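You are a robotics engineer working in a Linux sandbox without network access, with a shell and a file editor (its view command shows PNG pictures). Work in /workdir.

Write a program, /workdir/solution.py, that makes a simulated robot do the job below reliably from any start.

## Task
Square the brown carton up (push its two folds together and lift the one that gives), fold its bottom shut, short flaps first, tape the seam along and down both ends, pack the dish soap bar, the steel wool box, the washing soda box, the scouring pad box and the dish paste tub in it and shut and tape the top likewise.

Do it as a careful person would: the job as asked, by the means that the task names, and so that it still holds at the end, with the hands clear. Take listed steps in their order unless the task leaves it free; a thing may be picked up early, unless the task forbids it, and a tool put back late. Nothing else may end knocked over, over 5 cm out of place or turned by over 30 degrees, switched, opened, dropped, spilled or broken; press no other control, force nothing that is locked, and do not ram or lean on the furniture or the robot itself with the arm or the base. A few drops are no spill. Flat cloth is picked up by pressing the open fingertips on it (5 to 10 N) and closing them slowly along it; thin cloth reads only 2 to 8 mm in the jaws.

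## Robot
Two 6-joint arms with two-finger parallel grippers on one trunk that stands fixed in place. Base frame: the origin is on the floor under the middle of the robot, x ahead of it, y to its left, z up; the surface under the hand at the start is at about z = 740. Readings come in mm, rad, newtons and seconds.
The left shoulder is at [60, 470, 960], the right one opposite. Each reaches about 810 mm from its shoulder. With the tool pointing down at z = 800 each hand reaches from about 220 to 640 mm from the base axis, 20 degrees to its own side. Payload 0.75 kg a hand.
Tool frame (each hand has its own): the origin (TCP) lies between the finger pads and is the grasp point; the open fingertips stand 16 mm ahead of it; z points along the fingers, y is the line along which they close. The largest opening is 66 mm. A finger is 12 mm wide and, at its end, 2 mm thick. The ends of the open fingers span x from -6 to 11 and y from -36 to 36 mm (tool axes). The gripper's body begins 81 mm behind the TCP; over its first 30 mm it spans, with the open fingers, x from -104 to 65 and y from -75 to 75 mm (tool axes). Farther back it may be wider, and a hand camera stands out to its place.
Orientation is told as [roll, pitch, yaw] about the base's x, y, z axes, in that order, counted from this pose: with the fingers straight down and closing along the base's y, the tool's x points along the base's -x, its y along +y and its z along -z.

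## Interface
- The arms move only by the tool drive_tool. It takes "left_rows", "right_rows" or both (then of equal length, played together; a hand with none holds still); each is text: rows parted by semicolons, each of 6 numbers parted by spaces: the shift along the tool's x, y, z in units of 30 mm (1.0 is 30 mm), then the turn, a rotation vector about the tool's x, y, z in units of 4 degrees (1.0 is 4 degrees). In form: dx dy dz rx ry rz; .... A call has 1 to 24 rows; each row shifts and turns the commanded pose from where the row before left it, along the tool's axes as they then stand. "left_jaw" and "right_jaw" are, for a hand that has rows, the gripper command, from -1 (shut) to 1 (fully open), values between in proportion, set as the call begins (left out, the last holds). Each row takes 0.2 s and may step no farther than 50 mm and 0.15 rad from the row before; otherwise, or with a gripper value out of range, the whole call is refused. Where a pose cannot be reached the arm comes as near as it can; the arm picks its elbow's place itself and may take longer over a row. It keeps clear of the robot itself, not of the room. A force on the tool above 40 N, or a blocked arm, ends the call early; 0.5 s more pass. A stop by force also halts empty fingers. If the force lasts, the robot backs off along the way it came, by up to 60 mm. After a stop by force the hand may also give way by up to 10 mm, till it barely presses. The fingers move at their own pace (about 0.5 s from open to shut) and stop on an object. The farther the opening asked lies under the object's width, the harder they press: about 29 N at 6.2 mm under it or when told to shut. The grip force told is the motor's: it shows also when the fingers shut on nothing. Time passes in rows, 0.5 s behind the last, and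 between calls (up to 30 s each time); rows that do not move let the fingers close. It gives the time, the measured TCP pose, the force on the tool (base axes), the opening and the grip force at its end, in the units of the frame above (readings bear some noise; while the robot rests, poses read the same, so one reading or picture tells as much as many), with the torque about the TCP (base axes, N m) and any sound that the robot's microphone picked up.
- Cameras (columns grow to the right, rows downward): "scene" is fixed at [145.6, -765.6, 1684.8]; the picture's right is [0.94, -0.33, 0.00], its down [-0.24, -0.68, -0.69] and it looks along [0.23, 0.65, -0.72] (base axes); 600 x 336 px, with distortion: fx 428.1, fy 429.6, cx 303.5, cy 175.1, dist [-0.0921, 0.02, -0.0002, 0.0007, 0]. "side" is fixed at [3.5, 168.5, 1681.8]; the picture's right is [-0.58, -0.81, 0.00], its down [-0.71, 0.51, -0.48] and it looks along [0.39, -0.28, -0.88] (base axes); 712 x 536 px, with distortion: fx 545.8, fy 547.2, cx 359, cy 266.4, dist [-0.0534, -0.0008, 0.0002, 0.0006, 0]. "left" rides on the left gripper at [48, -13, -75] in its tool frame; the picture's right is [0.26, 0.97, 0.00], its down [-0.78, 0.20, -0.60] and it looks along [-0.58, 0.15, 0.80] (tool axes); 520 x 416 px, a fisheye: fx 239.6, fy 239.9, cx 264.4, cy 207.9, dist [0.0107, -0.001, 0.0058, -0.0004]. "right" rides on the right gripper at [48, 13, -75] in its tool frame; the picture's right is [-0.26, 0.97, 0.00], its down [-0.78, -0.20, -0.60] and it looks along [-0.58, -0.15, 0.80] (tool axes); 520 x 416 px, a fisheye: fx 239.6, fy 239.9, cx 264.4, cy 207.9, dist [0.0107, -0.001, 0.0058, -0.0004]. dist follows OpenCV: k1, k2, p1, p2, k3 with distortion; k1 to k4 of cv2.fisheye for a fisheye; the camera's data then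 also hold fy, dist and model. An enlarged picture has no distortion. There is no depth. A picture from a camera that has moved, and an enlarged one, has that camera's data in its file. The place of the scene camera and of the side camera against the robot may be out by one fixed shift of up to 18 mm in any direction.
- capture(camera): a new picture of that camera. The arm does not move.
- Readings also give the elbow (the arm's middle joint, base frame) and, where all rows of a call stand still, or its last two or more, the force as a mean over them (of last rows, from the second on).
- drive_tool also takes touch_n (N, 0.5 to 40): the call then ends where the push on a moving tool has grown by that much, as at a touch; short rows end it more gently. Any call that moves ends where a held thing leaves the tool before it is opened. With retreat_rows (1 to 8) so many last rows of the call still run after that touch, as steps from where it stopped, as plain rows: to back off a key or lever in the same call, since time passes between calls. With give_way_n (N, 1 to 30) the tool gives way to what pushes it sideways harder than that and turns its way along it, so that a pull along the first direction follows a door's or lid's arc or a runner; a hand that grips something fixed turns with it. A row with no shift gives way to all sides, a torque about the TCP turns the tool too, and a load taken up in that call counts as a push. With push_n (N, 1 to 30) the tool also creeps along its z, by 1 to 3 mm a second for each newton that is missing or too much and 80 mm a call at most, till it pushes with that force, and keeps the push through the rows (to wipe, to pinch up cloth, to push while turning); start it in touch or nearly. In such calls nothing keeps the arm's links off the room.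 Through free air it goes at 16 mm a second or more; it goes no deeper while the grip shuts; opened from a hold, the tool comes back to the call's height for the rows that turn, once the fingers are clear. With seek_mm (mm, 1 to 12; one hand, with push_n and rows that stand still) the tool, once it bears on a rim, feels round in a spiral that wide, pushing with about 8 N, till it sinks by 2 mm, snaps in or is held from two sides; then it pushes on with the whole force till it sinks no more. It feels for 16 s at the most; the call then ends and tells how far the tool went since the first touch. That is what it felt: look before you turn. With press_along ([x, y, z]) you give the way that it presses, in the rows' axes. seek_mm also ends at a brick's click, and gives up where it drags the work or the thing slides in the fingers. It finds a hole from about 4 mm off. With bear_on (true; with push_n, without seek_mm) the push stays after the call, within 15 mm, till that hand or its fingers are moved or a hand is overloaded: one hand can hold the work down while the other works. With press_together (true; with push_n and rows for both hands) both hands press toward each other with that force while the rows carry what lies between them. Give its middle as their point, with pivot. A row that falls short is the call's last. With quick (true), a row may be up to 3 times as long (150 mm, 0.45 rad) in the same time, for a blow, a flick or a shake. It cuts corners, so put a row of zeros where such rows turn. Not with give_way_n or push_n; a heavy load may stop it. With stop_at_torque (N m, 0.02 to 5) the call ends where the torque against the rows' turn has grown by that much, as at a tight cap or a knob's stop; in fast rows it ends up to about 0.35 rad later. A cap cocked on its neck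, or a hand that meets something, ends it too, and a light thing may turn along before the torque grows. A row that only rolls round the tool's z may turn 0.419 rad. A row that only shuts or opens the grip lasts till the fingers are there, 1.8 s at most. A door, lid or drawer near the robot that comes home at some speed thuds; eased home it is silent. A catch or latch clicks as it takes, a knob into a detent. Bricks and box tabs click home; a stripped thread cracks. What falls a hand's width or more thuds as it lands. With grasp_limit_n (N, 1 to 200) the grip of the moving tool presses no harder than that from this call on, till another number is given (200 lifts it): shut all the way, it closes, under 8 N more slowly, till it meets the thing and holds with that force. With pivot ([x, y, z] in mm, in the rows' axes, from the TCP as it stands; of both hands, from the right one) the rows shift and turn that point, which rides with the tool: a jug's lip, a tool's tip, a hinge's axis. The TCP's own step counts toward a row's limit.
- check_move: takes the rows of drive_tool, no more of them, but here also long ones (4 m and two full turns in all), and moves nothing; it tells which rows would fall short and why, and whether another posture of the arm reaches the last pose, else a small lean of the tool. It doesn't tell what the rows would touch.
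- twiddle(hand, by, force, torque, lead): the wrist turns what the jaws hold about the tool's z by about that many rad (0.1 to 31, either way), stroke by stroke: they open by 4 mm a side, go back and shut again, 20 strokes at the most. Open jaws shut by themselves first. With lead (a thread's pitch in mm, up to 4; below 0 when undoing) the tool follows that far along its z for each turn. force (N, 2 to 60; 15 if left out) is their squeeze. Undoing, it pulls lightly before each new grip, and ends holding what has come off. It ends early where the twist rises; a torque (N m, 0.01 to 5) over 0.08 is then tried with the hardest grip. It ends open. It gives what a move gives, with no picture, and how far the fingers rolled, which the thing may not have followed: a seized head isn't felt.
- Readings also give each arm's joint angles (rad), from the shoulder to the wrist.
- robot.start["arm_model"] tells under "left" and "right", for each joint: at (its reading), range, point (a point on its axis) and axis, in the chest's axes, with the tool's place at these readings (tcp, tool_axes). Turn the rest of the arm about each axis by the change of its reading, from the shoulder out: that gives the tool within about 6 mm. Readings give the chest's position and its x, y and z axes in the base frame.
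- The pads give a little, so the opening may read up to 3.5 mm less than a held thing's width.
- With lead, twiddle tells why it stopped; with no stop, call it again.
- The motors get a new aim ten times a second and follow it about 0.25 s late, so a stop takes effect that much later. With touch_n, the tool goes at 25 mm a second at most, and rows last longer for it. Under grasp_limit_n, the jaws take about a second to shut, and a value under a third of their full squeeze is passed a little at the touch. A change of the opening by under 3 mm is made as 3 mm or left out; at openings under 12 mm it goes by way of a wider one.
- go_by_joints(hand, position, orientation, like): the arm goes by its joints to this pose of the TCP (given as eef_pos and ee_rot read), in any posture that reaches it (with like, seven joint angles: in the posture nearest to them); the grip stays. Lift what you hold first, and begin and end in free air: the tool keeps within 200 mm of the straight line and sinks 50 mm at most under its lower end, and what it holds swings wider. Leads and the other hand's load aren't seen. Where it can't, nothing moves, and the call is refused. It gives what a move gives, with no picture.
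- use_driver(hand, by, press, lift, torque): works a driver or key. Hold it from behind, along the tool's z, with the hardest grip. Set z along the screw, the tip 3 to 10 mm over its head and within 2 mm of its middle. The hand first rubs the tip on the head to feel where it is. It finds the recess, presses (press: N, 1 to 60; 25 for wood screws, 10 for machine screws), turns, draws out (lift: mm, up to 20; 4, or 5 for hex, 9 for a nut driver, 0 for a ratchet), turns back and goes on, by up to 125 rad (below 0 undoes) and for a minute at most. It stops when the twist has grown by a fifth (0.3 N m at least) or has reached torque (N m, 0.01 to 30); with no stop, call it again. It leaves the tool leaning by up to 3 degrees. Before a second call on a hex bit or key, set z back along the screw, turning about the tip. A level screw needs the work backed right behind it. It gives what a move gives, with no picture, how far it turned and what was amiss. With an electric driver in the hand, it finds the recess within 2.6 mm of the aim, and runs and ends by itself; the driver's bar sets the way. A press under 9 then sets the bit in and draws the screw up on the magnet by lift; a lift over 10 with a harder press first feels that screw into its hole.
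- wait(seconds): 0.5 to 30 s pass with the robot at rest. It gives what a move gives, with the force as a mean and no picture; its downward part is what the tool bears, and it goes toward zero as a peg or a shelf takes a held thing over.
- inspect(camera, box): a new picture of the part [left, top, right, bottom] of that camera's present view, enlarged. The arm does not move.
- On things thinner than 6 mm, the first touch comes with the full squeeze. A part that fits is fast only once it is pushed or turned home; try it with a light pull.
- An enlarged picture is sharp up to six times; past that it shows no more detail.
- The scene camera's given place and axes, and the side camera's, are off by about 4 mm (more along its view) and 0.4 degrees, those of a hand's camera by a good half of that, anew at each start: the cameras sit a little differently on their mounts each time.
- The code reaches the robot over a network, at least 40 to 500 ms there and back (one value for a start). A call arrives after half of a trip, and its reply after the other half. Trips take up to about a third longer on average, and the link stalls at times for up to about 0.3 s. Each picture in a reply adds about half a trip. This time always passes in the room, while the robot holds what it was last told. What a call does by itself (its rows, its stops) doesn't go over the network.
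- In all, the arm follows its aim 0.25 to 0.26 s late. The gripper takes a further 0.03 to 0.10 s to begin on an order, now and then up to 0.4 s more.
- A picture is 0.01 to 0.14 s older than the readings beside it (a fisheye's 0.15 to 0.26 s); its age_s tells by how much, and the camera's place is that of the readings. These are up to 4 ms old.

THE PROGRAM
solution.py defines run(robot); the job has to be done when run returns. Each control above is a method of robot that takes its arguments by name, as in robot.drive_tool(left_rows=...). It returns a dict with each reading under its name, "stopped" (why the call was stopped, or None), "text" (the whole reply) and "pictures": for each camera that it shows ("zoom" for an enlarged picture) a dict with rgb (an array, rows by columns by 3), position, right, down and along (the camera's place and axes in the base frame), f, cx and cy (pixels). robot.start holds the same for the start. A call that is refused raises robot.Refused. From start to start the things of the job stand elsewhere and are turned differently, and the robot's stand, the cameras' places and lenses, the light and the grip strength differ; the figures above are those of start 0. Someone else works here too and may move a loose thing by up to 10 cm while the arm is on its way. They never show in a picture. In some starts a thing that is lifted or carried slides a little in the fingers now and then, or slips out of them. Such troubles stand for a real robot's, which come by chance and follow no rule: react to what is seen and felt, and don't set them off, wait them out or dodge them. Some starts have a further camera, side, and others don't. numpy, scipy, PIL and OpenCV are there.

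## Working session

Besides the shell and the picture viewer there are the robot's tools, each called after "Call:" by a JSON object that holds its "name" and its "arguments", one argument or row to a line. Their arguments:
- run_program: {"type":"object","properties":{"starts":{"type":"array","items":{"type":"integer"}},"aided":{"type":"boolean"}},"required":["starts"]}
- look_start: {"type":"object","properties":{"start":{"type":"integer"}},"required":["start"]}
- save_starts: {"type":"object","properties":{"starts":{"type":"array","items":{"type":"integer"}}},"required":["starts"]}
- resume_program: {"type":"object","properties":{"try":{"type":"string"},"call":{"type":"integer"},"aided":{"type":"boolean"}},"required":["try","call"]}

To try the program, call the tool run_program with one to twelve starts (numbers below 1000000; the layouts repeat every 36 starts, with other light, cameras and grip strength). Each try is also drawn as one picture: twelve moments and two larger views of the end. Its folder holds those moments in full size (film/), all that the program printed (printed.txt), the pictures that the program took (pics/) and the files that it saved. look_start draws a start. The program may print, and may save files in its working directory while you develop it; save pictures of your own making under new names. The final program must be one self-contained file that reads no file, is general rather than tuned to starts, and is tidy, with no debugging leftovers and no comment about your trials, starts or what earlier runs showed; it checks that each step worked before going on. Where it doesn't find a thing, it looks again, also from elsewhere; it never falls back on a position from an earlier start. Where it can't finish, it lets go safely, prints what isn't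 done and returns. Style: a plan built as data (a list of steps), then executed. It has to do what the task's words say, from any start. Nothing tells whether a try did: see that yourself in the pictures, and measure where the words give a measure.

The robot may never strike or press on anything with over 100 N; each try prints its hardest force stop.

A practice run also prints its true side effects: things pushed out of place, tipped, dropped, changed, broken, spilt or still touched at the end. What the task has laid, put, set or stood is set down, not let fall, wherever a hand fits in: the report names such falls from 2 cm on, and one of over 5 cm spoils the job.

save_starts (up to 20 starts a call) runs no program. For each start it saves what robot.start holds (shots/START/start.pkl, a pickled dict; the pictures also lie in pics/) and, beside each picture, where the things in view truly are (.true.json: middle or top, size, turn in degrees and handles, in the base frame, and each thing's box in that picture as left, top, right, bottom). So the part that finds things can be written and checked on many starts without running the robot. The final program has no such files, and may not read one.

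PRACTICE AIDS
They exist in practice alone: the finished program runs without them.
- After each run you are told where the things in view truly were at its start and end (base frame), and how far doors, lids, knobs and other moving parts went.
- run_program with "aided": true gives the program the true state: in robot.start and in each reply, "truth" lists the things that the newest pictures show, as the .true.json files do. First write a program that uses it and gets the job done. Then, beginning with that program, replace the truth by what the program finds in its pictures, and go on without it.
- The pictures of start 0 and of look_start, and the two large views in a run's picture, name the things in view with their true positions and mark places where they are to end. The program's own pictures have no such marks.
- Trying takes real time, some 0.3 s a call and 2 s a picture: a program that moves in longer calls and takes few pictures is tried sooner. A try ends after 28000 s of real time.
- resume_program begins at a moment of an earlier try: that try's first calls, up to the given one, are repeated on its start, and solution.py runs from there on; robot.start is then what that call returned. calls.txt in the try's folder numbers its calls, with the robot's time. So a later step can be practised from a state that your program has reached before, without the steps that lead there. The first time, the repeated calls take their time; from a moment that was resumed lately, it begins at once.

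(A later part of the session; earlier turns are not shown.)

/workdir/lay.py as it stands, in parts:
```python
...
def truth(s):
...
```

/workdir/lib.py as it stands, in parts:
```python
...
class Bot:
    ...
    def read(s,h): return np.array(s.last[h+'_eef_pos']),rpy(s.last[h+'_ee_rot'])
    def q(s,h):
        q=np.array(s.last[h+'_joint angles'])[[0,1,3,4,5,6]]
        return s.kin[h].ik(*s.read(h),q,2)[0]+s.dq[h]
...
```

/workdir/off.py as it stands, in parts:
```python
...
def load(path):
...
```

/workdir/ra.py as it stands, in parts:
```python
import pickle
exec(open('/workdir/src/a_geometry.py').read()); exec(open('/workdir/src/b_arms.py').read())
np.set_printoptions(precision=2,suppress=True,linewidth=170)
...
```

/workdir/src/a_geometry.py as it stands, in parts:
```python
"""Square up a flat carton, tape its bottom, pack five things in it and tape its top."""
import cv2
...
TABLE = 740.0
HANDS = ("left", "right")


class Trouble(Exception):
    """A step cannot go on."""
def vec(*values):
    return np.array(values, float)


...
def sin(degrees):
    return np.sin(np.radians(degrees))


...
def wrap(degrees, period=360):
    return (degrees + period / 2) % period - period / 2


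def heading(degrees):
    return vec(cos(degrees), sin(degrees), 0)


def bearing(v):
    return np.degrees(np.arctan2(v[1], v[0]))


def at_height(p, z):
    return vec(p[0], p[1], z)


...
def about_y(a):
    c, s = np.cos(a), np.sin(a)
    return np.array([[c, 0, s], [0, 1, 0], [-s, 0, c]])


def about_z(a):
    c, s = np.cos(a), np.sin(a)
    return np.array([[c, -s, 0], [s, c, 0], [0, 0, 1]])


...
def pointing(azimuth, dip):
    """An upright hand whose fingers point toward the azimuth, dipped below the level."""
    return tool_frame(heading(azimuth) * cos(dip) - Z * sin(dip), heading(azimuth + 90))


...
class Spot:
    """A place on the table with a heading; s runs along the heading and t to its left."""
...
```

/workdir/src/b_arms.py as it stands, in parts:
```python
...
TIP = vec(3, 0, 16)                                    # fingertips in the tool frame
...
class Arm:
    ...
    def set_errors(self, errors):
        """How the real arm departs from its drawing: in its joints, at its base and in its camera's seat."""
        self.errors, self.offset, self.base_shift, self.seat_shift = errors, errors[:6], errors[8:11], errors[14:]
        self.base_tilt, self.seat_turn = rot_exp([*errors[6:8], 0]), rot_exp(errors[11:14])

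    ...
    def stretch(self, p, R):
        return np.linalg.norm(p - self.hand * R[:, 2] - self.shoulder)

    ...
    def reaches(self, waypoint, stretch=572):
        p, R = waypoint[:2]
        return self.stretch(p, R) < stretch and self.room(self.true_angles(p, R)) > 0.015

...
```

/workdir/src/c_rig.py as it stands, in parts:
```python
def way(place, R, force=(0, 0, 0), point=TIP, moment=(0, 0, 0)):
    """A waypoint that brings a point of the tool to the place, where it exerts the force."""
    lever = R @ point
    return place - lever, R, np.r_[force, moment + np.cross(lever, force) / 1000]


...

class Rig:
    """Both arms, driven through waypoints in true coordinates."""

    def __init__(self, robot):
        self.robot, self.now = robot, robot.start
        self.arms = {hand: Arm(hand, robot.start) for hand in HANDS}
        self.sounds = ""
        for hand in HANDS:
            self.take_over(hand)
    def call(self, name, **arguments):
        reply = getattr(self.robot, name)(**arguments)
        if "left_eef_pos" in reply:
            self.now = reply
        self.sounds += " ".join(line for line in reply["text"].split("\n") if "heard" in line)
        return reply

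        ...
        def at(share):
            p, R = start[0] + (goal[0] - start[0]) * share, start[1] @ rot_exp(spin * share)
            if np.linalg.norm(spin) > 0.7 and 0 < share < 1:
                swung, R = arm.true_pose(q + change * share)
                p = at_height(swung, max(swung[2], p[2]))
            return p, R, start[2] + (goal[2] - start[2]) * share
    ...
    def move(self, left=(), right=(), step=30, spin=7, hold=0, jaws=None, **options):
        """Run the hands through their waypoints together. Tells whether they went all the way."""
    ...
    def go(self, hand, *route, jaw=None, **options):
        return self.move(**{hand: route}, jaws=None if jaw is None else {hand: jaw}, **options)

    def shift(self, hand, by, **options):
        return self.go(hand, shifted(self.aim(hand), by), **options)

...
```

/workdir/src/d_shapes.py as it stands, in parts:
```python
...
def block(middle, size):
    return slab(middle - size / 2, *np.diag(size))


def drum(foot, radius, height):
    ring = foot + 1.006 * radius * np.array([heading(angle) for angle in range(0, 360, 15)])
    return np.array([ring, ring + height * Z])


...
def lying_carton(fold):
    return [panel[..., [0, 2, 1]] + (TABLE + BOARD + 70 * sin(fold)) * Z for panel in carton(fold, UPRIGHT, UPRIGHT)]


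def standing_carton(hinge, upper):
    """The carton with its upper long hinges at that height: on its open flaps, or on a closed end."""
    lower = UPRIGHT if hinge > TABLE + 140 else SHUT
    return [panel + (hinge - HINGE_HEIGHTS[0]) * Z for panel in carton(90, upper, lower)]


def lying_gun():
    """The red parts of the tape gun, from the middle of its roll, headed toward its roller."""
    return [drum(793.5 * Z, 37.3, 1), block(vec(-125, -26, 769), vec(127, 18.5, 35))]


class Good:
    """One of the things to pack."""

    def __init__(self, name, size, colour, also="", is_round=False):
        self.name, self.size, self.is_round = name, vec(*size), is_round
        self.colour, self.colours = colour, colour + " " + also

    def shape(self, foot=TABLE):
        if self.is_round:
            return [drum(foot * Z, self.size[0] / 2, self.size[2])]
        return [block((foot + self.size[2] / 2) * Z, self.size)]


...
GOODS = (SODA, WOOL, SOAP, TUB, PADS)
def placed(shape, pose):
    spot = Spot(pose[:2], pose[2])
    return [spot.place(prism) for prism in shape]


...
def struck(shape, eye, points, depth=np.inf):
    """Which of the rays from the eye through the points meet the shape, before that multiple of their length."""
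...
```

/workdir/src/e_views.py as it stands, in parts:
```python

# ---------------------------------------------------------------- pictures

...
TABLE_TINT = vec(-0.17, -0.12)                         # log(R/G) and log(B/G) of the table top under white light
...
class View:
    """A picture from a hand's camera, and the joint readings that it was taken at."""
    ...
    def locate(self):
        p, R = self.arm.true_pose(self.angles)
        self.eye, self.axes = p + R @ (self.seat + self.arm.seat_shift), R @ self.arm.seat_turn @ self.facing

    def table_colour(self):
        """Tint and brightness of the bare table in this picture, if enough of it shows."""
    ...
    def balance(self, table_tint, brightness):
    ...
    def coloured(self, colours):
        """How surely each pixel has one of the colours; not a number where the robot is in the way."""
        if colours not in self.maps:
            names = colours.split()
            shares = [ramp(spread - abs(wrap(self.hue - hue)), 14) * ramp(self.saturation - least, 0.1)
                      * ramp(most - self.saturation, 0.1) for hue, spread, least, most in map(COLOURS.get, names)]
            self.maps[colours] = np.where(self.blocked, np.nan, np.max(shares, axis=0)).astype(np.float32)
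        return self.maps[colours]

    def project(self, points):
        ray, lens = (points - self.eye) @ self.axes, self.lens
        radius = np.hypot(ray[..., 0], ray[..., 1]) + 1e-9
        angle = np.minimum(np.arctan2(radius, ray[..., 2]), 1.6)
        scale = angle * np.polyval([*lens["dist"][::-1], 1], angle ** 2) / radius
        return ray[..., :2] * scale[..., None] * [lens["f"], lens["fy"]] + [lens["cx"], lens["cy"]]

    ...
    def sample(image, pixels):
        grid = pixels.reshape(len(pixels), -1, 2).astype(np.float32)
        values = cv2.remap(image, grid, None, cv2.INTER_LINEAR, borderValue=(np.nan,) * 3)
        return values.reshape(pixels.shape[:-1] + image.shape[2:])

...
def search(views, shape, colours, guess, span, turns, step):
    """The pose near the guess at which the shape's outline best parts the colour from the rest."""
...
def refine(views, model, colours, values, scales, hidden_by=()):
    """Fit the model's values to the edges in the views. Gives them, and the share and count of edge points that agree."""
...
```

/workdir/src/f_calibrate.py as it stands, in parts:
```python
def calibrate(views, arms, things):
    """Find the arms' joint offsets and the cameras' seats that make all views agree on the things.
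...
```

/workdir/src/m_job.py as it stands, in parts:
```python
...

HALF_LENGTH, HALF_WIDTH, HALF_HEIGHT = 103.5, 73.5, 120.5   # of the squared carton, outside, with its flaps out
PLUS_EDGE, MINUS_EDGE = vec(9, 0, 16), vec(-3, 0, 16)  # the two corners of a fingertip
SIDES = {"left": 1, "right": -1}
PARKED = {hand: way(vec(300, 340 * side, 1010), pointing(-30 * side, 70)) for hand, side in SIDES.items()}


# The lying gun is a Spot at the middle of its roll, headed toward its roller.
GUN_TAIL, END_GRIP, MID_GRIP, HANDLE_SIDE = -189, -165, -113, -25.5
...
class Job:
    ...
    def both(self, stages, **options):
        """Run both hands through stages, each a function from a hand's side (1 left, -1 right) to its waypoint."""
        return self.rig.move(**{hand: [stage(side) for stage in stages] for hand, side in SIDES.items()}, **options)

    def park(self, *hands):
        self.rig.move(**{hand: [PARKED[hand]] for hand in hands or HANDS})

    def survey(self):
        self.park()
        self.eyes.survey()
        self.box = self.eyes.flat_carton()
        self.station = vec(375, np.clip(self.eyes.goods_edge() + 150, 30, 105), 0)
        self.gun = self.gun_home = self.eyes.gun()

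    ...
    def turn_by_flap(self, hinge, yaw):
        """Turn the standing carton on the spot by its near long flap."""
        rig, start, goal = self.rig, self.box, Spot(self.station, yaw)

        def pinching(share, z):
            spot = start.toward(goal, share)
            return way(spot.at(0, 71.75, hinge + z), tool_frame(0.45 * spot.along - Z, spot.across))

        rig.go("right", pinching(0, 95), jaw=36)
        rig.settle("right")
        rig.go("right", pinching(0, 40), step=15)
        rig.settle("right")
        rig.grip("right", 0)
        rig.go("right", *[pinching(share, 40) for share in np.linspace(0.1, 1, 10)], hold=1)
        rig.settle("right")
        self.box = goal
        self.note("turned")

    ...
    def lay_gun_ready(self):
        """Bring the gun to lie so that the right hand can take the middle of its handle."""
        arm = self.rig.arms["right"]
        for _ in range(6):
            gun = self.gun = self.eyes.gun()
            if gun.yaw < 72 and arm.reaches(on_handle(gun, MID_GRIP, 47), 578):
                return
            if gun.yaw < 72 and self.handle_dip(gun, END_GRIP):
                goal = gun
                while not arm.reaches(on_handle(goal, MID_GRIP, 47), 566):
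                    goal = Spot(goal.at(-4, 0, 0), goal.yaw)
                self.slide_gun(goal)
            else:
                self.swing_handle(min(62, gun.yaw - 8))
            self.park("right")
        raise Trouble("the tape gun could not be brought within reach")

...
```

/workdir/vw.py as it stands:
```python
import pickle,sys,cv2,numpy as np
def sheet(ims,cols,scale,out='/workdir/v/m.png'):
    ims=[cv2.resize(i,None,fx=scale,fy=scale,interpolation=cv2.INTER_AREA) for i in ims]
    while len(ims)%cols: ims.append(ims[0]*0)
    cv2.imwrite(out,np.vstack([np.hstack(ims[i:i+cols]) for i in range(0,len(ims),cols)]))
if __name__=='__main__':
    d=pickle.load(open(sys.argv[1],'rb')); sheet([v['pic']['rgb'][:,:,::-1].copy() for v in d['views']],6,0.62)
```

View /workdir/v/l0.png

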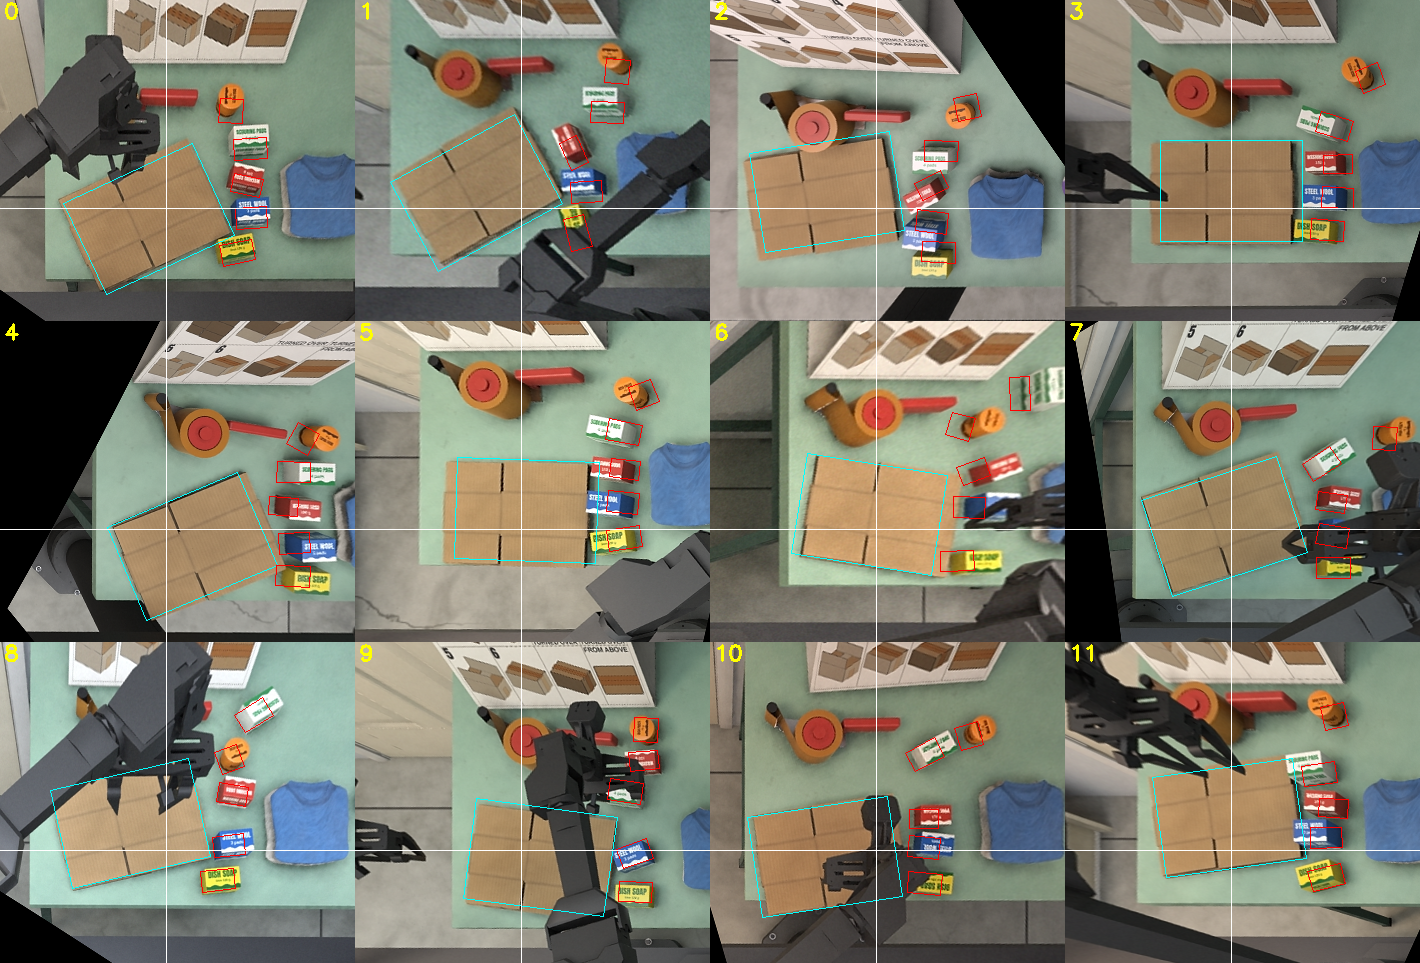

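```bash
cd /workdir && python3 - <<'EOF'
import re
s=open('src/e_views.py').read()
s=s.replace('''        if colours not in self.maps:
            names = colours.split()
''','''        if colours == "not table":
            return 1 - self.coloured("table")
        if colours not in self.maps:
            names = colours.split()
''')
open('src/e_views.py','w').write(s)
s=open('src/m_job.py').read()
s=s.replace('''SIDES = {"left": 1, "right": -1}
PARKED = {hand: way(vec(300, 340 * side, 1010), pointing(-30 * side, 70)) for hand, side in SIDES.items()}
''','')
s=s.replace('''    def park(self, *hands):
        self.rig.move(**{hand: [PARKED[hand]] for hand in hands or HANDS})

''','').replace('self.park(','self.rig.park(')
open('src/m_job.py','w').write(s)
s=open('src/a_geometry.py').read()
s=s.replace('HANDS = ("left", "right")\n','HANDS = ("left", "right")\nSIDES = {"left": 1, "right": -1}\n')
open('src/a_geometry.py','w').write(s)
s=open('src/c_rig.py').read()
s=s.replace('''class Rig:''','''PARKED = {hand: way(vec(300, 340 * side, 1010), pointing(-30 * side, 70)) for hand, side in SIDES.items()}


class Rig:''')
s=s.replace('''    def shift(self, hand, by''','''    def park(self, *hands):
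        self.move(**{hand: [PARKED[hand]] for hand in hands or HANDS})

    def shift(self, hand, by''')
open('src/c_rig.py','w').write(s)
EOF
cat > src/g_eyes.py <<'EOF'


# ---------------------------------------------------------------- eyes
# A stance is where a camera looks from: azimuth off the arm's own line, dip, distance and roll.

ALL_ROUND = ((0, 68, 380, 0), (38, 58, 360, 0), (0, 48, 330, 0), (-38, 58, 360, 0),
             (-10, 62, 340, 75), (0, 55, 240, 0), (0, 62, 340, -75))
WORK_AREA, GUN_AREA, GOODS_AREA = vec(420, 40, 745), vec(660, 40, 770), vec(500, -220, 760)


class Eyes:
    """Finds things with the cameras on the hands."""

    def __init__(self, rig):
        self.rig = rig
        self.tints = {hand: [] for hand in HANDS}
        self.table_left = None

    def stance(self, hand, target, above, azimuth, dip, distance, roll=0):
        """A waypoint as near the stance as the arm allows, with the fingertips above that height."""
        arm, side = self.rig.arms[hand], SIDES[hand]
        for change in sorted(range(-30, 31, 3), key=abs):
            toward = pointing(bearing(target - arm.shoulder) + side * azimuth, dip + change)
            R = toward @ about_z(np.radians(roll)) @ about_y(np.radians(12))
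            eye = target - max(distance, (above + 100 - target[2]) / sin(dip + change)) * toward[:, 2]
            waypoint = way(eye, R, point=vec(48, -13 * side, -75))
            wrist = waypoint[0] - arm.hand * R[:, 2] - arm.shoulder
            if arm.reaches(waypoint, 560) and np.hypot(*wrist[:2]) > 150 and wrist @ (target - arm.shoulder) > 0:
                return waypoint

    def picture(self, hand):
        view = View(self.rig.arms[hand], self.rig.angles(hand), self.rig.call("capture", camera=hand)["pictures"][hand])
        tint, brightness = view.table_colour() or (None, 180)
        if tint is not None:
            self.tints[hand].append(tint)
        view.balance(np.median(self.tints[hand] or [TABLE_TINT], axis=0), brightness)
        return view

    def look(self, hand, target, stances, above=860):
        views = []
        for stance in stances:
            waypoint = self.stance(hand, target, above, *stance)
            if waypoint:
                self.rig.go(hand, waypoint, jaw=66, hold=2)
                views.append(self.picture(hand))
        return views

    def look_round(self, hands, target, stances, above=860):
        views = []
        for hand in hands:
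            views += self.look(hand, target, stances, above)
            self.rig.park(hand)
        return views

    def survey(self):
        """Look at the flat carton and the gun from many sides, to learn how the arms truly stand. Gives both."""
        for target in (WORK_AREA, WORK_AREA + 40 * X, WORK_AREA + 50 * Y):
            views = []
            for hand in HANDS:
                views += self.look(hand, target, ALL_ROUND) + self.look(hand, GUN_AREA, ((0, 50, 330), (-20, 42, 230)))
                self.rig.park(hand)
            flat = search(views[:2], lying_carton(2), "card", vec(*target[:2], 90), 180, range(-45, 46, 9), 20)[0]
            gun = search(views[7:9], lying_gun(), "red", vec(*GUN_AREA[:2], 90), 200, (-15, 0, 15), 10)[0]
            poses, agreeing = calibrate(views, self.rig.arms, [(lying_carton(2), "card", flat), (lying_gun(), "red", gun)])
            self.table_left = table_edge(views)
            self.note("survey", views, flat, gun, poses, agreeing, self.table_left)
            if agreeing > 0.8:
                return [Spot(pose[:2], pose[2]) for pose in poses]
        raise Trouble("the flat carton and the tape gun were not found")

    def find(self, name, hands, target, above, model, colours, guess, spreads, span=50, turns=10):
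        """Fit a model to pictures; its first three values are its pose. Looks from elsewhere if it does not fit."""
        def posed(values):
            return placed(model(*values[3:]), values[:3])

        for stances in (((0, 60, 330),), ((25, 55, 330), (-25, 65, 360)), ALL_ROUND[:4]):
            views = self.look_round(hands, target, stances, above)
            pose, step = guess[:3], span / 6
            for reach, angles in ((span, turns), (1.5 * step, turns / 3)):
                pose = search(views, model(*guess[3:]), colours, pose, reach, np.linspace(-angles, angles, 7), step)[0]
                step = 5
            values, share, count = refine(views, posed, colours, np.r_[pose, guess[3:]], np.r_[20, 20, 10, spreads])
            self.note(name, views, values, share, count)
            if share > 0.6 and count > 40:
                return Spot(values[:2], values[2]), values[3:]
            span, turns = 130, 30
        raise Trouble(f"the {name} was not found")

    def flat_carton(self, guess):
        return self.find("flat carton", HANDS, guess.at(0, 0, 745), 860, lambda: lying_carton(2), "card",
                         vec(*guess.centre[:2], guess.yaw), [])[0]

    def tube(self, guess):
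        """The lying carton, and the angle between its walls."""
        spot, (fold,) = self.find("squared carton", HANDS, guess.at(0, 0, 810), 950, lying_carton, "card",
                                  vec(*guess.centre[:2], guess.yaw, 90), [15])
        return spot, fold

    def standing(self, guess, hinge, flaps):
        """The standing carton, and the angles of its upper flaps."""
        return self.find("standing carton", HANDS, guess.at(0, 0, hinge - 50), hinge + 115,
                         lambda *angles: standing_carton(hinge, angles), "card",
                         vec(*guess.centre[:2], guess.yaw, *flaps), [10] * 4)

    def gun(self, guess, hands=HANDS, above=860):
        return self.find("tape gun", hands, guess.at(-50, 0, 775), above, lying_gun, "red",
                         vec(*guess.centre[:2], guess.yaw), [], 60, 21)[0]

    def note(self, tag, views, *facts):
        pass
EOF
cat >> src/f_calibrate.py <<'EOF'


def table_edge(views):
    """How far to the left the table reaches."""
    grid = np.stack(np.meshgrid(np.arange(290, 620, 10), np.arange(100, 420, 2.0), TABLE), -1)[:, :, 0]
    drop = sum(np.nansum(view.share("table", grid - 5 * Y) - view.share("table", grid + 5 * Y), axis=1) for view in views)
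    return grid[drop.argmax(), 0, 1]
EOF
cat > /tmp/t8.py <<'EOF'
exec(open('/workdir/off.py').read())
CAL=pickle.load(open('/tmp/cal.pkl','rb'))
for s in (20,41,24,87):
    d,arms,V=load(f'runs/062_start{s}/views.pkl')
    for h in HANDS: arms[h].set_errors(CAL[s][0][h])
    for w in V: w.locate()
    print(s,table_edge(V),CAL[s][1])
    grid = np.stack(np.meshgrid(np.arange(290, 620, 10), np.arange(100, 420, 2.0), TABLE), -1)[:, :, 0]
    D=sum(np.nan_to_num(view.share("table", grid - 5 * Y) - view.share("table", grid + 5 * Y)) for view in V)
    print(grid[D.argmax(0),0,1], np.sort(D.sum(1))[::-1][:12:2])
class R: pass
e=Eyes.__new__(Eyes); e.rig=R(); e.rig.arms=arms
for h in HANDS:
    for T,ab,ST in ((WORK_AREA,860,ALL_ROUND),(GUN_AREA,860,((0, 50, 330), (-20, 42, 230))),(vec(408,0,810),950,((0,60,330),(25, 55, 330), (-25, 65, 360))),(vec(375,60,862),1027,((0,60,330),(25, 55, 330), (-25, 65, 360))),(vec(640,0,775),860,((0,60,330),(25, 55, 330), (-25, 65, 360))),(vec(640,0,775),1027,((0,60,330),(25, 55, 330), (-25, 65, 360)))):
        for st in ST:
            w=e.stance(h,T,ab,*st); print(h,T,st,None if w is None else (w[0]+w[1]@TIP,round(np.degrees(np.arcsin(-w[1][2,2]))),round(arms[h].stretch(*w[:2])),round(np.hypot(*(w[0]-200*w[1][:,2]-arms[h].shoulder)[:2]))))
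EOF
python3 /tmp/t8.py
```

```text
20 226.0 [[442.1  -0.2  89.8]
 [651.5  14.   89.4]]
[224. 224. 226. 224. 226. 224. 224. 226. 224. 224. 228. 226. 226. 226. 226. 226. 226. 226. 226. 226. 226. 226. 226. 226. 226. 226. 226. 226. 226. 228. 226. 226. 224.] [378.7 355.6 246.4 112.3  38.9   9.6]
41 226.0 [[440.3 -13.8  87.8]
 [717.2   5.8  93.4]]
[162. 102. 178. 220. 224. 228. 226. 226. 226. 228. 226. 226. 226. 226. 226. 226. 226. 226. 226. 226. 226. 226. 226. 226. 226. 226. 226. 226. 226. 226. 226. 224. 224.] [240.1 205.3 141.6  82.   41.7  18.5]
24 372.0 [[321.  138.   95. ]
 [594.2 196.4  93.4]]
[372. 372. 372. 372. 372. 372. 372. 372. 372. 372. 374. 372. 372. 372. 372. 372. 374. 372. 372. 372. 372. 372. 370. 372. 372. 372. 172. 160. 152. 148. 122. 122. 122.] [215.9 196.7 146.5 101.2  53.   42.2]
87 328.0 [[459.9 111.5 101.8]
 [667.7 144.6  89.4]]
[326. 326. 234. 188. 138. 328. 328. 328. 326. 328. 328. 326. 328. 328. 328. 328. 328. 326. 328. 328. 328. 328. 328. 326. 328. 328. 328. 328. 328. 326. 328. 324. 326.] [236.1 209.3 170.7  91.4  40.3  19.7]
left [420.  40. 745.] (0, 68, 380, 0) (array([ 377.2,  111.4, 1015.5]), 80, 519, 444)
left [420.  40. 745.] (38, 58, 360, 0) (array([308. ,  77.3, 980.2]), 70, 474, 418)
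left [420.  40. 745.] (0, 48, 330, 0) (array([342.5, 152.9, 933.9]), 60, 358, 319)
left [420.  40. 745.] (-38, 58, 360, 0) (array([429.1, 157.7, 980.2]), 70, 493, 439)
left [420.  40. 745.] (-10, 62, 340, 75) (array([353.7, 113.3, 967.3]), 63, 419, 369)
left [420.  40. 745.] (0, 55, 240, 0) (array([382.8, 104.8, 893.8]), 67, 427, 406)
left [420.  40. 745.] (0, 62, 340, -75) (array([364.9, 148.8, 955.5]), 63, 407, 362)
left [660.  40. 770.] (0, 50, 330) (array([562.2, 126.1, 963.6]), 62, 546, 510)
left [660.  40. 770.] (-20, 42, 230) (array([602.4, 147.3, 912.8]), 54, 537, 521)
left [408.   0. 810.] (0, 60, 330) (array([ 362.5,   83.4, 1023.1]), 72, 505, 427)
left [408.   0. 810.] (25, 55, 330) (array([ 315.5,   65. , 1014.1]), 67, 482, 410)
left [408.   0. 810.] (-25, 65, 360) (array([ 400.7,  101.2, 1052.8]), 74, 545, 455)
left [375.  60. 862.] (0, 60, 330) (array([ 328. ,  142.5, 1075.1]), 72, 482, 359)
left [375.  60. 862.] (25, 55, 330) (array([ 281.4,  123.4, 1066.1]), 67, 460, 343)
left [375.  60. 862.] (-25, 65, 360) (array([ 368.7,  148.6, 1109.7]), 77, 544, 407)
left [640.   0. 775.] (0, 60, 330) (array([542.3,  96. , 963.9]), 60, 540, 505)
left [640.   0. 775.] (25, 55, 330) (array([504.6,  47.2, 959.1]), 58, 551, 519)
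left [640.   0. 775.] (-25, 65, 360) (array([576.9, 159.2, 974.8]), 56, 544, 508)
left [640.   0. 775.] (0, 60, 330) (array([ 490. ,  138.3, 1066.3]), 63, 539, 448)
left [640.   0. 775.] (25, 55, 330) (array([ 427.3,   66.6, 1069.2]), 61, 552, 464)
left [640.   0. 775.] (-25, 65, 360) (array([ 545.4,  224. , 1072.2]), 59, 550, 462)
right [420.  40. 745.] (0, 68, 380, 0) (array([ 375.1,  -46.2, 1010.9]), 77, 549, 482)
right [420.  40. 745.] (38, 58, 360, 0) (array([311.4,  -6.3, 980.2]), 70, 529, 479)
right [420.  40. 745.] (0, 48, 330, 0) (array([352. , -78.9, 933.9]), 60, 416, 383)
right [420.  40. 745.] (-38, 58, 360, 0) (array([438.7, -76.6, 980.2]), 70, 548, 500)
right [420.  40. 745.] (-10, 62, 340, 75) (array([394.4, -79.2, 955.5]), 63, 484, 447)
right [420.  40. 745.] (0, 55, 240, 0) (array([388.2, -27.6, 893.8]), 67, 488, 469)
right [420.  40. 745.] (0, 62, 340, -75) (array([347.2, -26.9, 967.3]), 63, 487, 445)
right [660.  40. 770.] (0, 50, 330) (array([554.7, -66.5, 949. ]), 56, 547, 520)
right [660.  40. 770.] (-20, 42, 230) (array([600.9, -90.2, 917.6]), 51, 558, 543)
right [408.   0. 810.] (0, 60, 330) (array([ 362.5,  -83.3, 1023.1]), 72, 505, 427)
right [408.   0. 810.] (25, 55, 330) (array([ 315.5,  -65. , 1014.1]), 67, 482, 409)
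right [408.   0. 810.] (-25, 65, 360) (array([ 400.6, -101.2, 1052.8]), 74, 545, 454)
right [375.  60. 862.] (0, 60, 330) (array([ 332.5,  -37. , 1069.9]), 69, 537, 437)
right [375.  60. 862.] (25, 55, 330) (array([ 289.5,  -14. , 1066.1]), 67, 537, 441)
right [375.  60. 862.] (-25, 65, 360) (array([ 375.4,  -66.2, 1092.9]), 68, 559, 448)
right [640.   0. 775.] (0, 60, 330) (array([542.3, -95.9, 963.9]), 60, 540, 505)
right [640.   0. 775.] (25, 55, 330) (array([504.6, -47.2, 959.1]), 58, 551, 519)
right [640.   0. 775.] (-25, 65, 360) (array([ 576.9, -159.2,  974.8]), 56, 544, 508)
right [640.   0. 775.] (0, 60, 330) (array([ 490. , -138.3, 1066.3]), 63, 539, 448)
right [640.   0. 775.] (25, 55, 330) (array([ 427.3,  -66.5, 1069.2]), 61, 552, 464)
right [640.   0. 775.] (-25, 65, 360) (array([ 545.3, -224. , 1072.2]), 59, 550, 462)
```

```bash
cd /workdir && python3 - <<'EOF'
s=open('src/d_shapes.py').read()
s=s.replace('''class Good:''','''def gun_bulk():
    """Roughly the room that the whole lying gun takes."""
    return [drum(TABLE * Z, 58, 58), block(vec(75, -30, 768), vec(100, 95, 56)), block(vec(-120, -26, 768), vec(146, 28, 48))]


class Good:''')
open('src/d_shapes.py','w').write(s)
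s=open('src/f_calibrate.py').read()
s=s.replace('np.arange(100, 420, 2.0)','np.arange(100, 480, 2.0)')
s+='''

def fit_good(views, good, place, others, foot=TABLE):
    """Fit one of the goods near the place. Gives its pose, and how well its outline and colour agree."""
    shape = good.shape(foot)
    views = sorted(views, key=lambda view: np.linalg.norm(view.eye - at_height(place, foot)))[:4]
    pose = search(views, shape, "not table", vec(*place[:2], 90), 25, [0] if good.is_round else range(-90, 90, 15), 5)[0]
    pose, share, count = refine(views, lambda values: placed(shape, values), "not table", pose, vec(10, 10, 15), others)
    ticks = np.linspace(-0.35, 0.35, 8)
    top = Spot(pose[:2], pose[2]).place(np.stack(np.meshgrid(ticks, ticks, 1), -1)[:, :, 0] * good.size + foot * Z)
    colour = np.array([view.share(good.colour, top) for view in views])
    return pose, share * min(1, count / 40) * min(1, np.nansum(colour) / (np.isfinite(colour).sum() + 1) / 0.2)


def spot_good(views, good, others):
    """Try the places on the table that have the good's colour, and give the best fit."""
    grid = np.stack(np.meshgrid(np.arange(220, 820, 5.0), np.arange(-560, 300, 5.0), TABLE + 25), -1)[:, :, 0]
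    shares = np.array([np.where(struck(others, view.eye, grid.reshape(-1, 3)).reshape(grid.shape[:2]), np.nan,
                                view.share(good.colour, grid)) for view in views])
    colour = (np.nansum(shares, axis=0) / (np.isfinite(shares).sum(0) + 0.5)).astype(np.float32)
    peaks = cv2.GaussianBlur(colour, (0, 0), 3) - 1.3 * cv2.GaussianBlur(colour, (0, 0), 9)
    fits = []
    for _ in range(3):
        place = grid.reshape(-1, 3)[peaks.argmax()]
        peaks[np.linalg.norm(grid - place, axis=2) < 45] = -1
        fits.append(fit_good(views, good, place, others))
    return max(fits, key=lambda fit: fit[1])
'''
open('src/f_calibrate.py','w').write(s)
EOF
cat > /tmp/t9.py <<'EOF'
exec(open('/workdir/off.py').read())
from lay import truth
CAL=pickle.load(open('/tmp/cal.pkl','rb'))
_f=fit_good
def fit_good(*a):
    r=_f(*a); LOG.append(r); return r
for s in (20,41,24,87):
    d,arms,V=load(f'runs/062_start{s}/views.pkl'); T=truth(s); T.update(d['truth'])
    for h in HANDS: arms[h].set_errors(CAL[s][0][h])
    for w in V: w.locate()
    t=T['brown carton']; yaw=t['yaw']+180; gauge=np.r_[CAL[s][1][0][:2]-(vec(*t['centre'])-70*heading(yaw))[:2],0]
    W=[w for w in V if w.tag=='items']; oth=placed([block(742*Z,vec(340,242,8))],CAL[s][1][0])+placed(gun_bulk(),CAL[s][1][1])
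    for g in GOODS:
        LOG=[]; t0=time.time(); p,sc=spot_good(W,g,oth); t=T[g.name]; tp=np.r_[t['centre'][:2],t['yaw']]+gauge; e=p-tp; e[2]=0 if g.is_round else wrap(e[2],180)
        print(s,g.name[-8:],e,round(sc,2),[(int(np.linalg.norm(q[:2]-tp[:2])),round(float(c),2)) for q,c in LOG],round(time.time()-t0,1))
EOF
python3 /tmp/t9.py
```

```text
20 soda box [-0.2 -0.9 -0.6] 0.98 [(0, 0.98), (0, 0.98), (454, 0.0)] 0.8
20 wool box [ -18.4 -219.9  -81.4] 0.3 [(107, 0.22), (143, 0.12), (220, 0.3)] 1.0
20 soap bar [-0.8 -0.6  0.7] 0.74 [(1, 0.74), (20, 0.63), (27, 0.39)] 1.0
20 aste tub [ 1.2 -1.2  0. ] 0.93 [(3, 0.8), (1, 0.93), (316, 0.0)] 0.6
20  pad box [-244.6   -1.6    3.4] 0.53 [(2, 0.42), (244, 0.53), (22, 0.33)] 1.3
41 soda box [-1.6 -1.6 -1.5] 0.94 [(2, 0.94), (2, 0.94), (480, 0.0)] 1.0
41 wool box [-1.4 -1.  -0.1] 0.83 [(130, 0.36), (146, 0.21), (1, 0.83)] 0.8
41 soap bar [-2.6 -0.1 -0.5] 0.22 [(2, 0.21), (2, 0.22), (365, 0.0)] 0.9
41 aste tub [ 1. -3.  0.] 0.85 [(3, 0.85), (3, 0.85), (598, 0.0)] 0.5
41  pad box [-258.5   -0.9   21.8] 0.21 [(4, 0.2), (258, 0.21), (259, 0.17)] 0.9
24 soda box [-4.2 -2.7  0.1] 0.98 [(5, 0.97), (4, 0.98), (217, 0.0)] 0.9
24 wool box [-3.6 -2.  -0.1] 0.79 [(4, 0.79), (254, 0.16), (143, 0.13)] 0.9
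24 soap bar [-5.5 -1.8  1. ] 0.63 [(26, 0.55), (5, 0.63), (356, 0.0)] 0.9
24 aste tub [-4.5 -2.8  0. ] 0.93 [(3, 0.87), (272, 0.02), (5, 0.93)] 0.4
24  pad box [-29.3  22.2  89.8] 0.18 [(3, 0.12), (36, 0.18), (303, 0.07)] 0.9
87 soda box [-0.  -0.4 -0. ] 0.75 [(0, 0.75), (0, 0.75), (563, 0.0)] 1.1
87 wool box [ 13.9 -10.9 -89.5] 0.55 [(17, 0.55), (162, 0.27), (256, 0.15)] 1.1
87 soap bar [-1.1  0.2  0.6] 1.0 [(1, 0.97), (1, 0.97), (1, 1.0)] 1.1
87 aste tub [1.3 0.8 0. ] 0.97 [(1, 0.97), (0, 0.91), (603, 0.0)] 0.6
87  pad box [-278.2 -117.2    4. ] 0.43 [(1, 0.1), (301, 0.43), (36, 0.01)] 1.0
```

```bash
cd /workdir && cat > /tmp/t10.py <<'EOF'
exec(open('/workdir/off.py').read())
from lay import truth
CAL=pickle.load(open('/tmp/cal.pkl','rb')); ims=[]
for s in (20,41,24,87):
    d,arms,V=load(f'runs/062_start{s}/views.pkl'); T=truth(s); T.update(d['truth'])
    for h in HANDS: arms[h].set_errors(CAL[s][0][h])
    for w in V: w.locate()
    W=[w for w in V if w.tag=='items']
    grid = np.stack(np.meshgrid(np.arange(760, 240, -2.0), np.arange(-20, -460, -2.0), 777, indexing='ij'), -1)[:, :, 0]
    rgb=np.array([np.where(np.isnan(w.share('table',grid))[...,None],np.nan,w.sample(w.rgb,w.project(grid))) for w in W])
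    ims.append(np.nan_to_num(np.nanmedian(rgb,0))[...,::-1].astype(np.uint8))
    for c in ('table','white','green','blue','yellow','red','orange'):
        m=np.array([w.share(c,grid) for w in W]); m=np.nansum(m,0)/(np.isfinite(m).sum(0)+.01); ims.append(np.repeat((m*255).astype(np.uint8)[...,None],3,2))
sheet(ims,8,1)
EOF
python3 /tmp/t10.py 2>/dev/null
```

```text
(no output)
```

View /workdir/v/m.png

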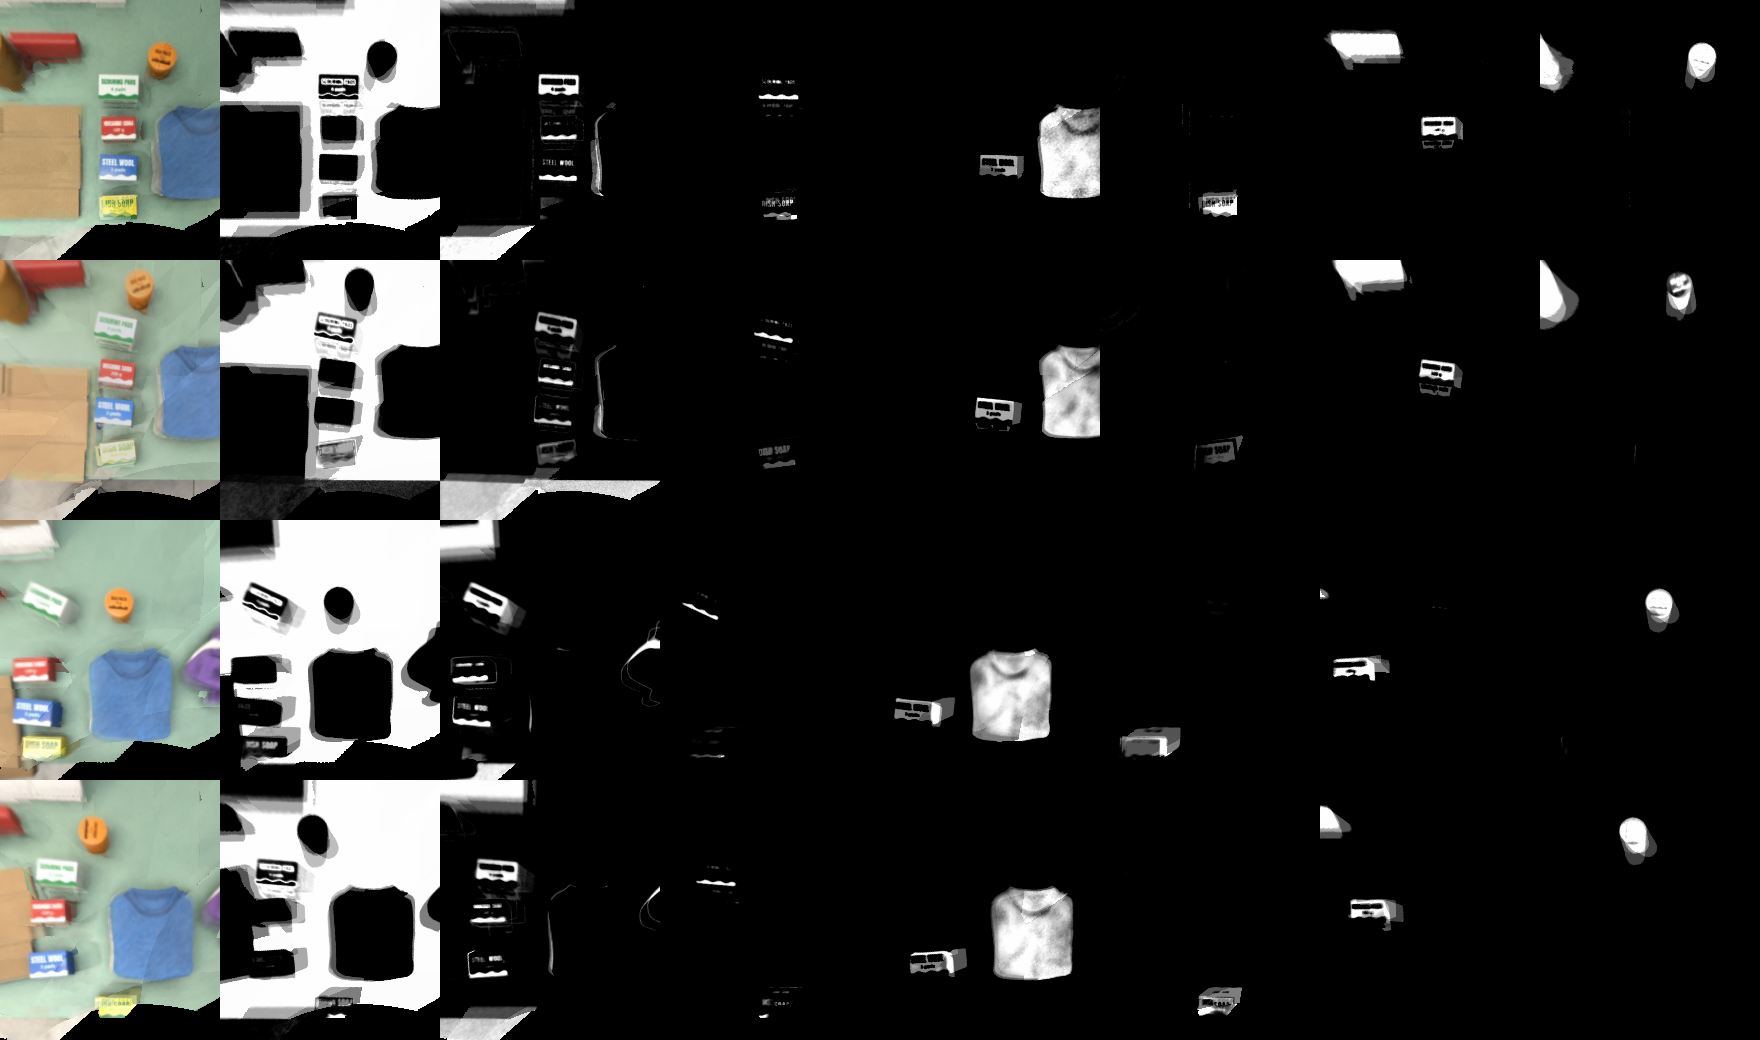

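```bash
cd /workdir && cat > /tmp/t11.py <<'EOF'
exec(open('/workdir/off.py').read())
np.set_printoptions(precision=2)
from lay import truth
CAL=pickle.load(open('/tmp/cal.pkl','rb')); ims=[]; acc={g.name:[] for g in GOODS}
for s in (20,41,24,87):
    d,arms,V=load(f'runs/062_start{s}/views.pkl'); T=truth(s); T.update(d['truth'])
    for h in HANDS: arms[h].set_errors(CAL[s][0][h])
    for w in V: w.locate()
    t=T['brown carton']; yaw=t['yaw']+180; gauge=np.r_[CAL[s][1][0][:2]-(vec(*t['centre'])-70*heading(yaw))[:2],0]
    W=[w for w in V if w.tag=='items']
    for g in GOODS:
        t=T[g.name]; p=np.r_[t['centre'][:2],t['yaw']]+gauge
        p,_,_=refine(W,lambda v:placed(g.shape(),v),'not table',p,vec(3,3,2))
        if not g.is_round: p[2]=wrap(p[2]+90,180)-90
        grid=Spot(p[:2],p[2]).place(np.stack(np.meshgrid(np.arange(-50,50.1,1),np.arange(36,-36.1,-1),740+g.size[2]),-1)[:,:,0])
        F=[]
        for w in W:
            rgb=w.sample(w.rgb,w.project(grid)); tb=np.exp([w.tc[0][0],0,w.tc[0][1]])*(w.tc[1]+8)
            F.append(np.where(np.isnan(w.share('table',grid))[...,None],np.nan,np.log((rgb+8)/tb)))
        f=np.nanmedian(F,0); acc[g.name].append(f); ims.append(np.clip(np.nan_to_num(np.exp(f)*[150,180,160]),0,255)[...,::-1].astype(np.uint8))
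for g in GOODS:
    f=np.nanmedian(acc[g.name],0); ims.append(np.clip(np.nan_to_num(np.exp(f)*[150,180,160]),0,255)[...,::-1].astype(np.uint8)); L,Wd=g.size[:2]
    inner=f[int(36-Wd/2):int(36+Wd/2),int(50-L*.42):int(50+L*.42)].mean(1); print(g.name,[ (np.exp(b.mean(0))*[150,180,160]).round().astype(int).tolist() for b in np.array_split(inner,8)])
sheet(ims,5,2.5)
EOF
python3 /tmp/t11.py 2>/dev/null
```

```text
washing soda box [[170, 112, 99], [207, 121, 111], [218, 197, 188], [208, 129, 119], [209, 110, 100], [203, 105, 96], [205, 147, 141], [211, 216, 214]]
steel wool box [[95, 134, 183], [147, 181, 219], [185, 209, 226], [137, 173, 217], [117, 160, 216], [117, 158, 216], [154, 184, 220], [214, 226, 226]]
dish soap bar [[209, 218, 148], [175, 196, 141], [172, 194, 142], [204, 214, 157], [211, 217, 156], [212, 219, 161], [157, 184, 138], [127, 160, 131]]
dish paste tub [[155, 169, 144], [189, 159, 100], [205, 151, 74], [194, 136, 68], [205, 145, 73], [199, 145, 70], [166, 120, 66], [197, 156, 94]]
scouring pad box [[203, 219, 211], [180, 213, 193], [148, 194, 163], [208, 227, 219], [211, 228, 221], [216, 231, 227], [157, 202, 174], [97, 160, 114]]
```

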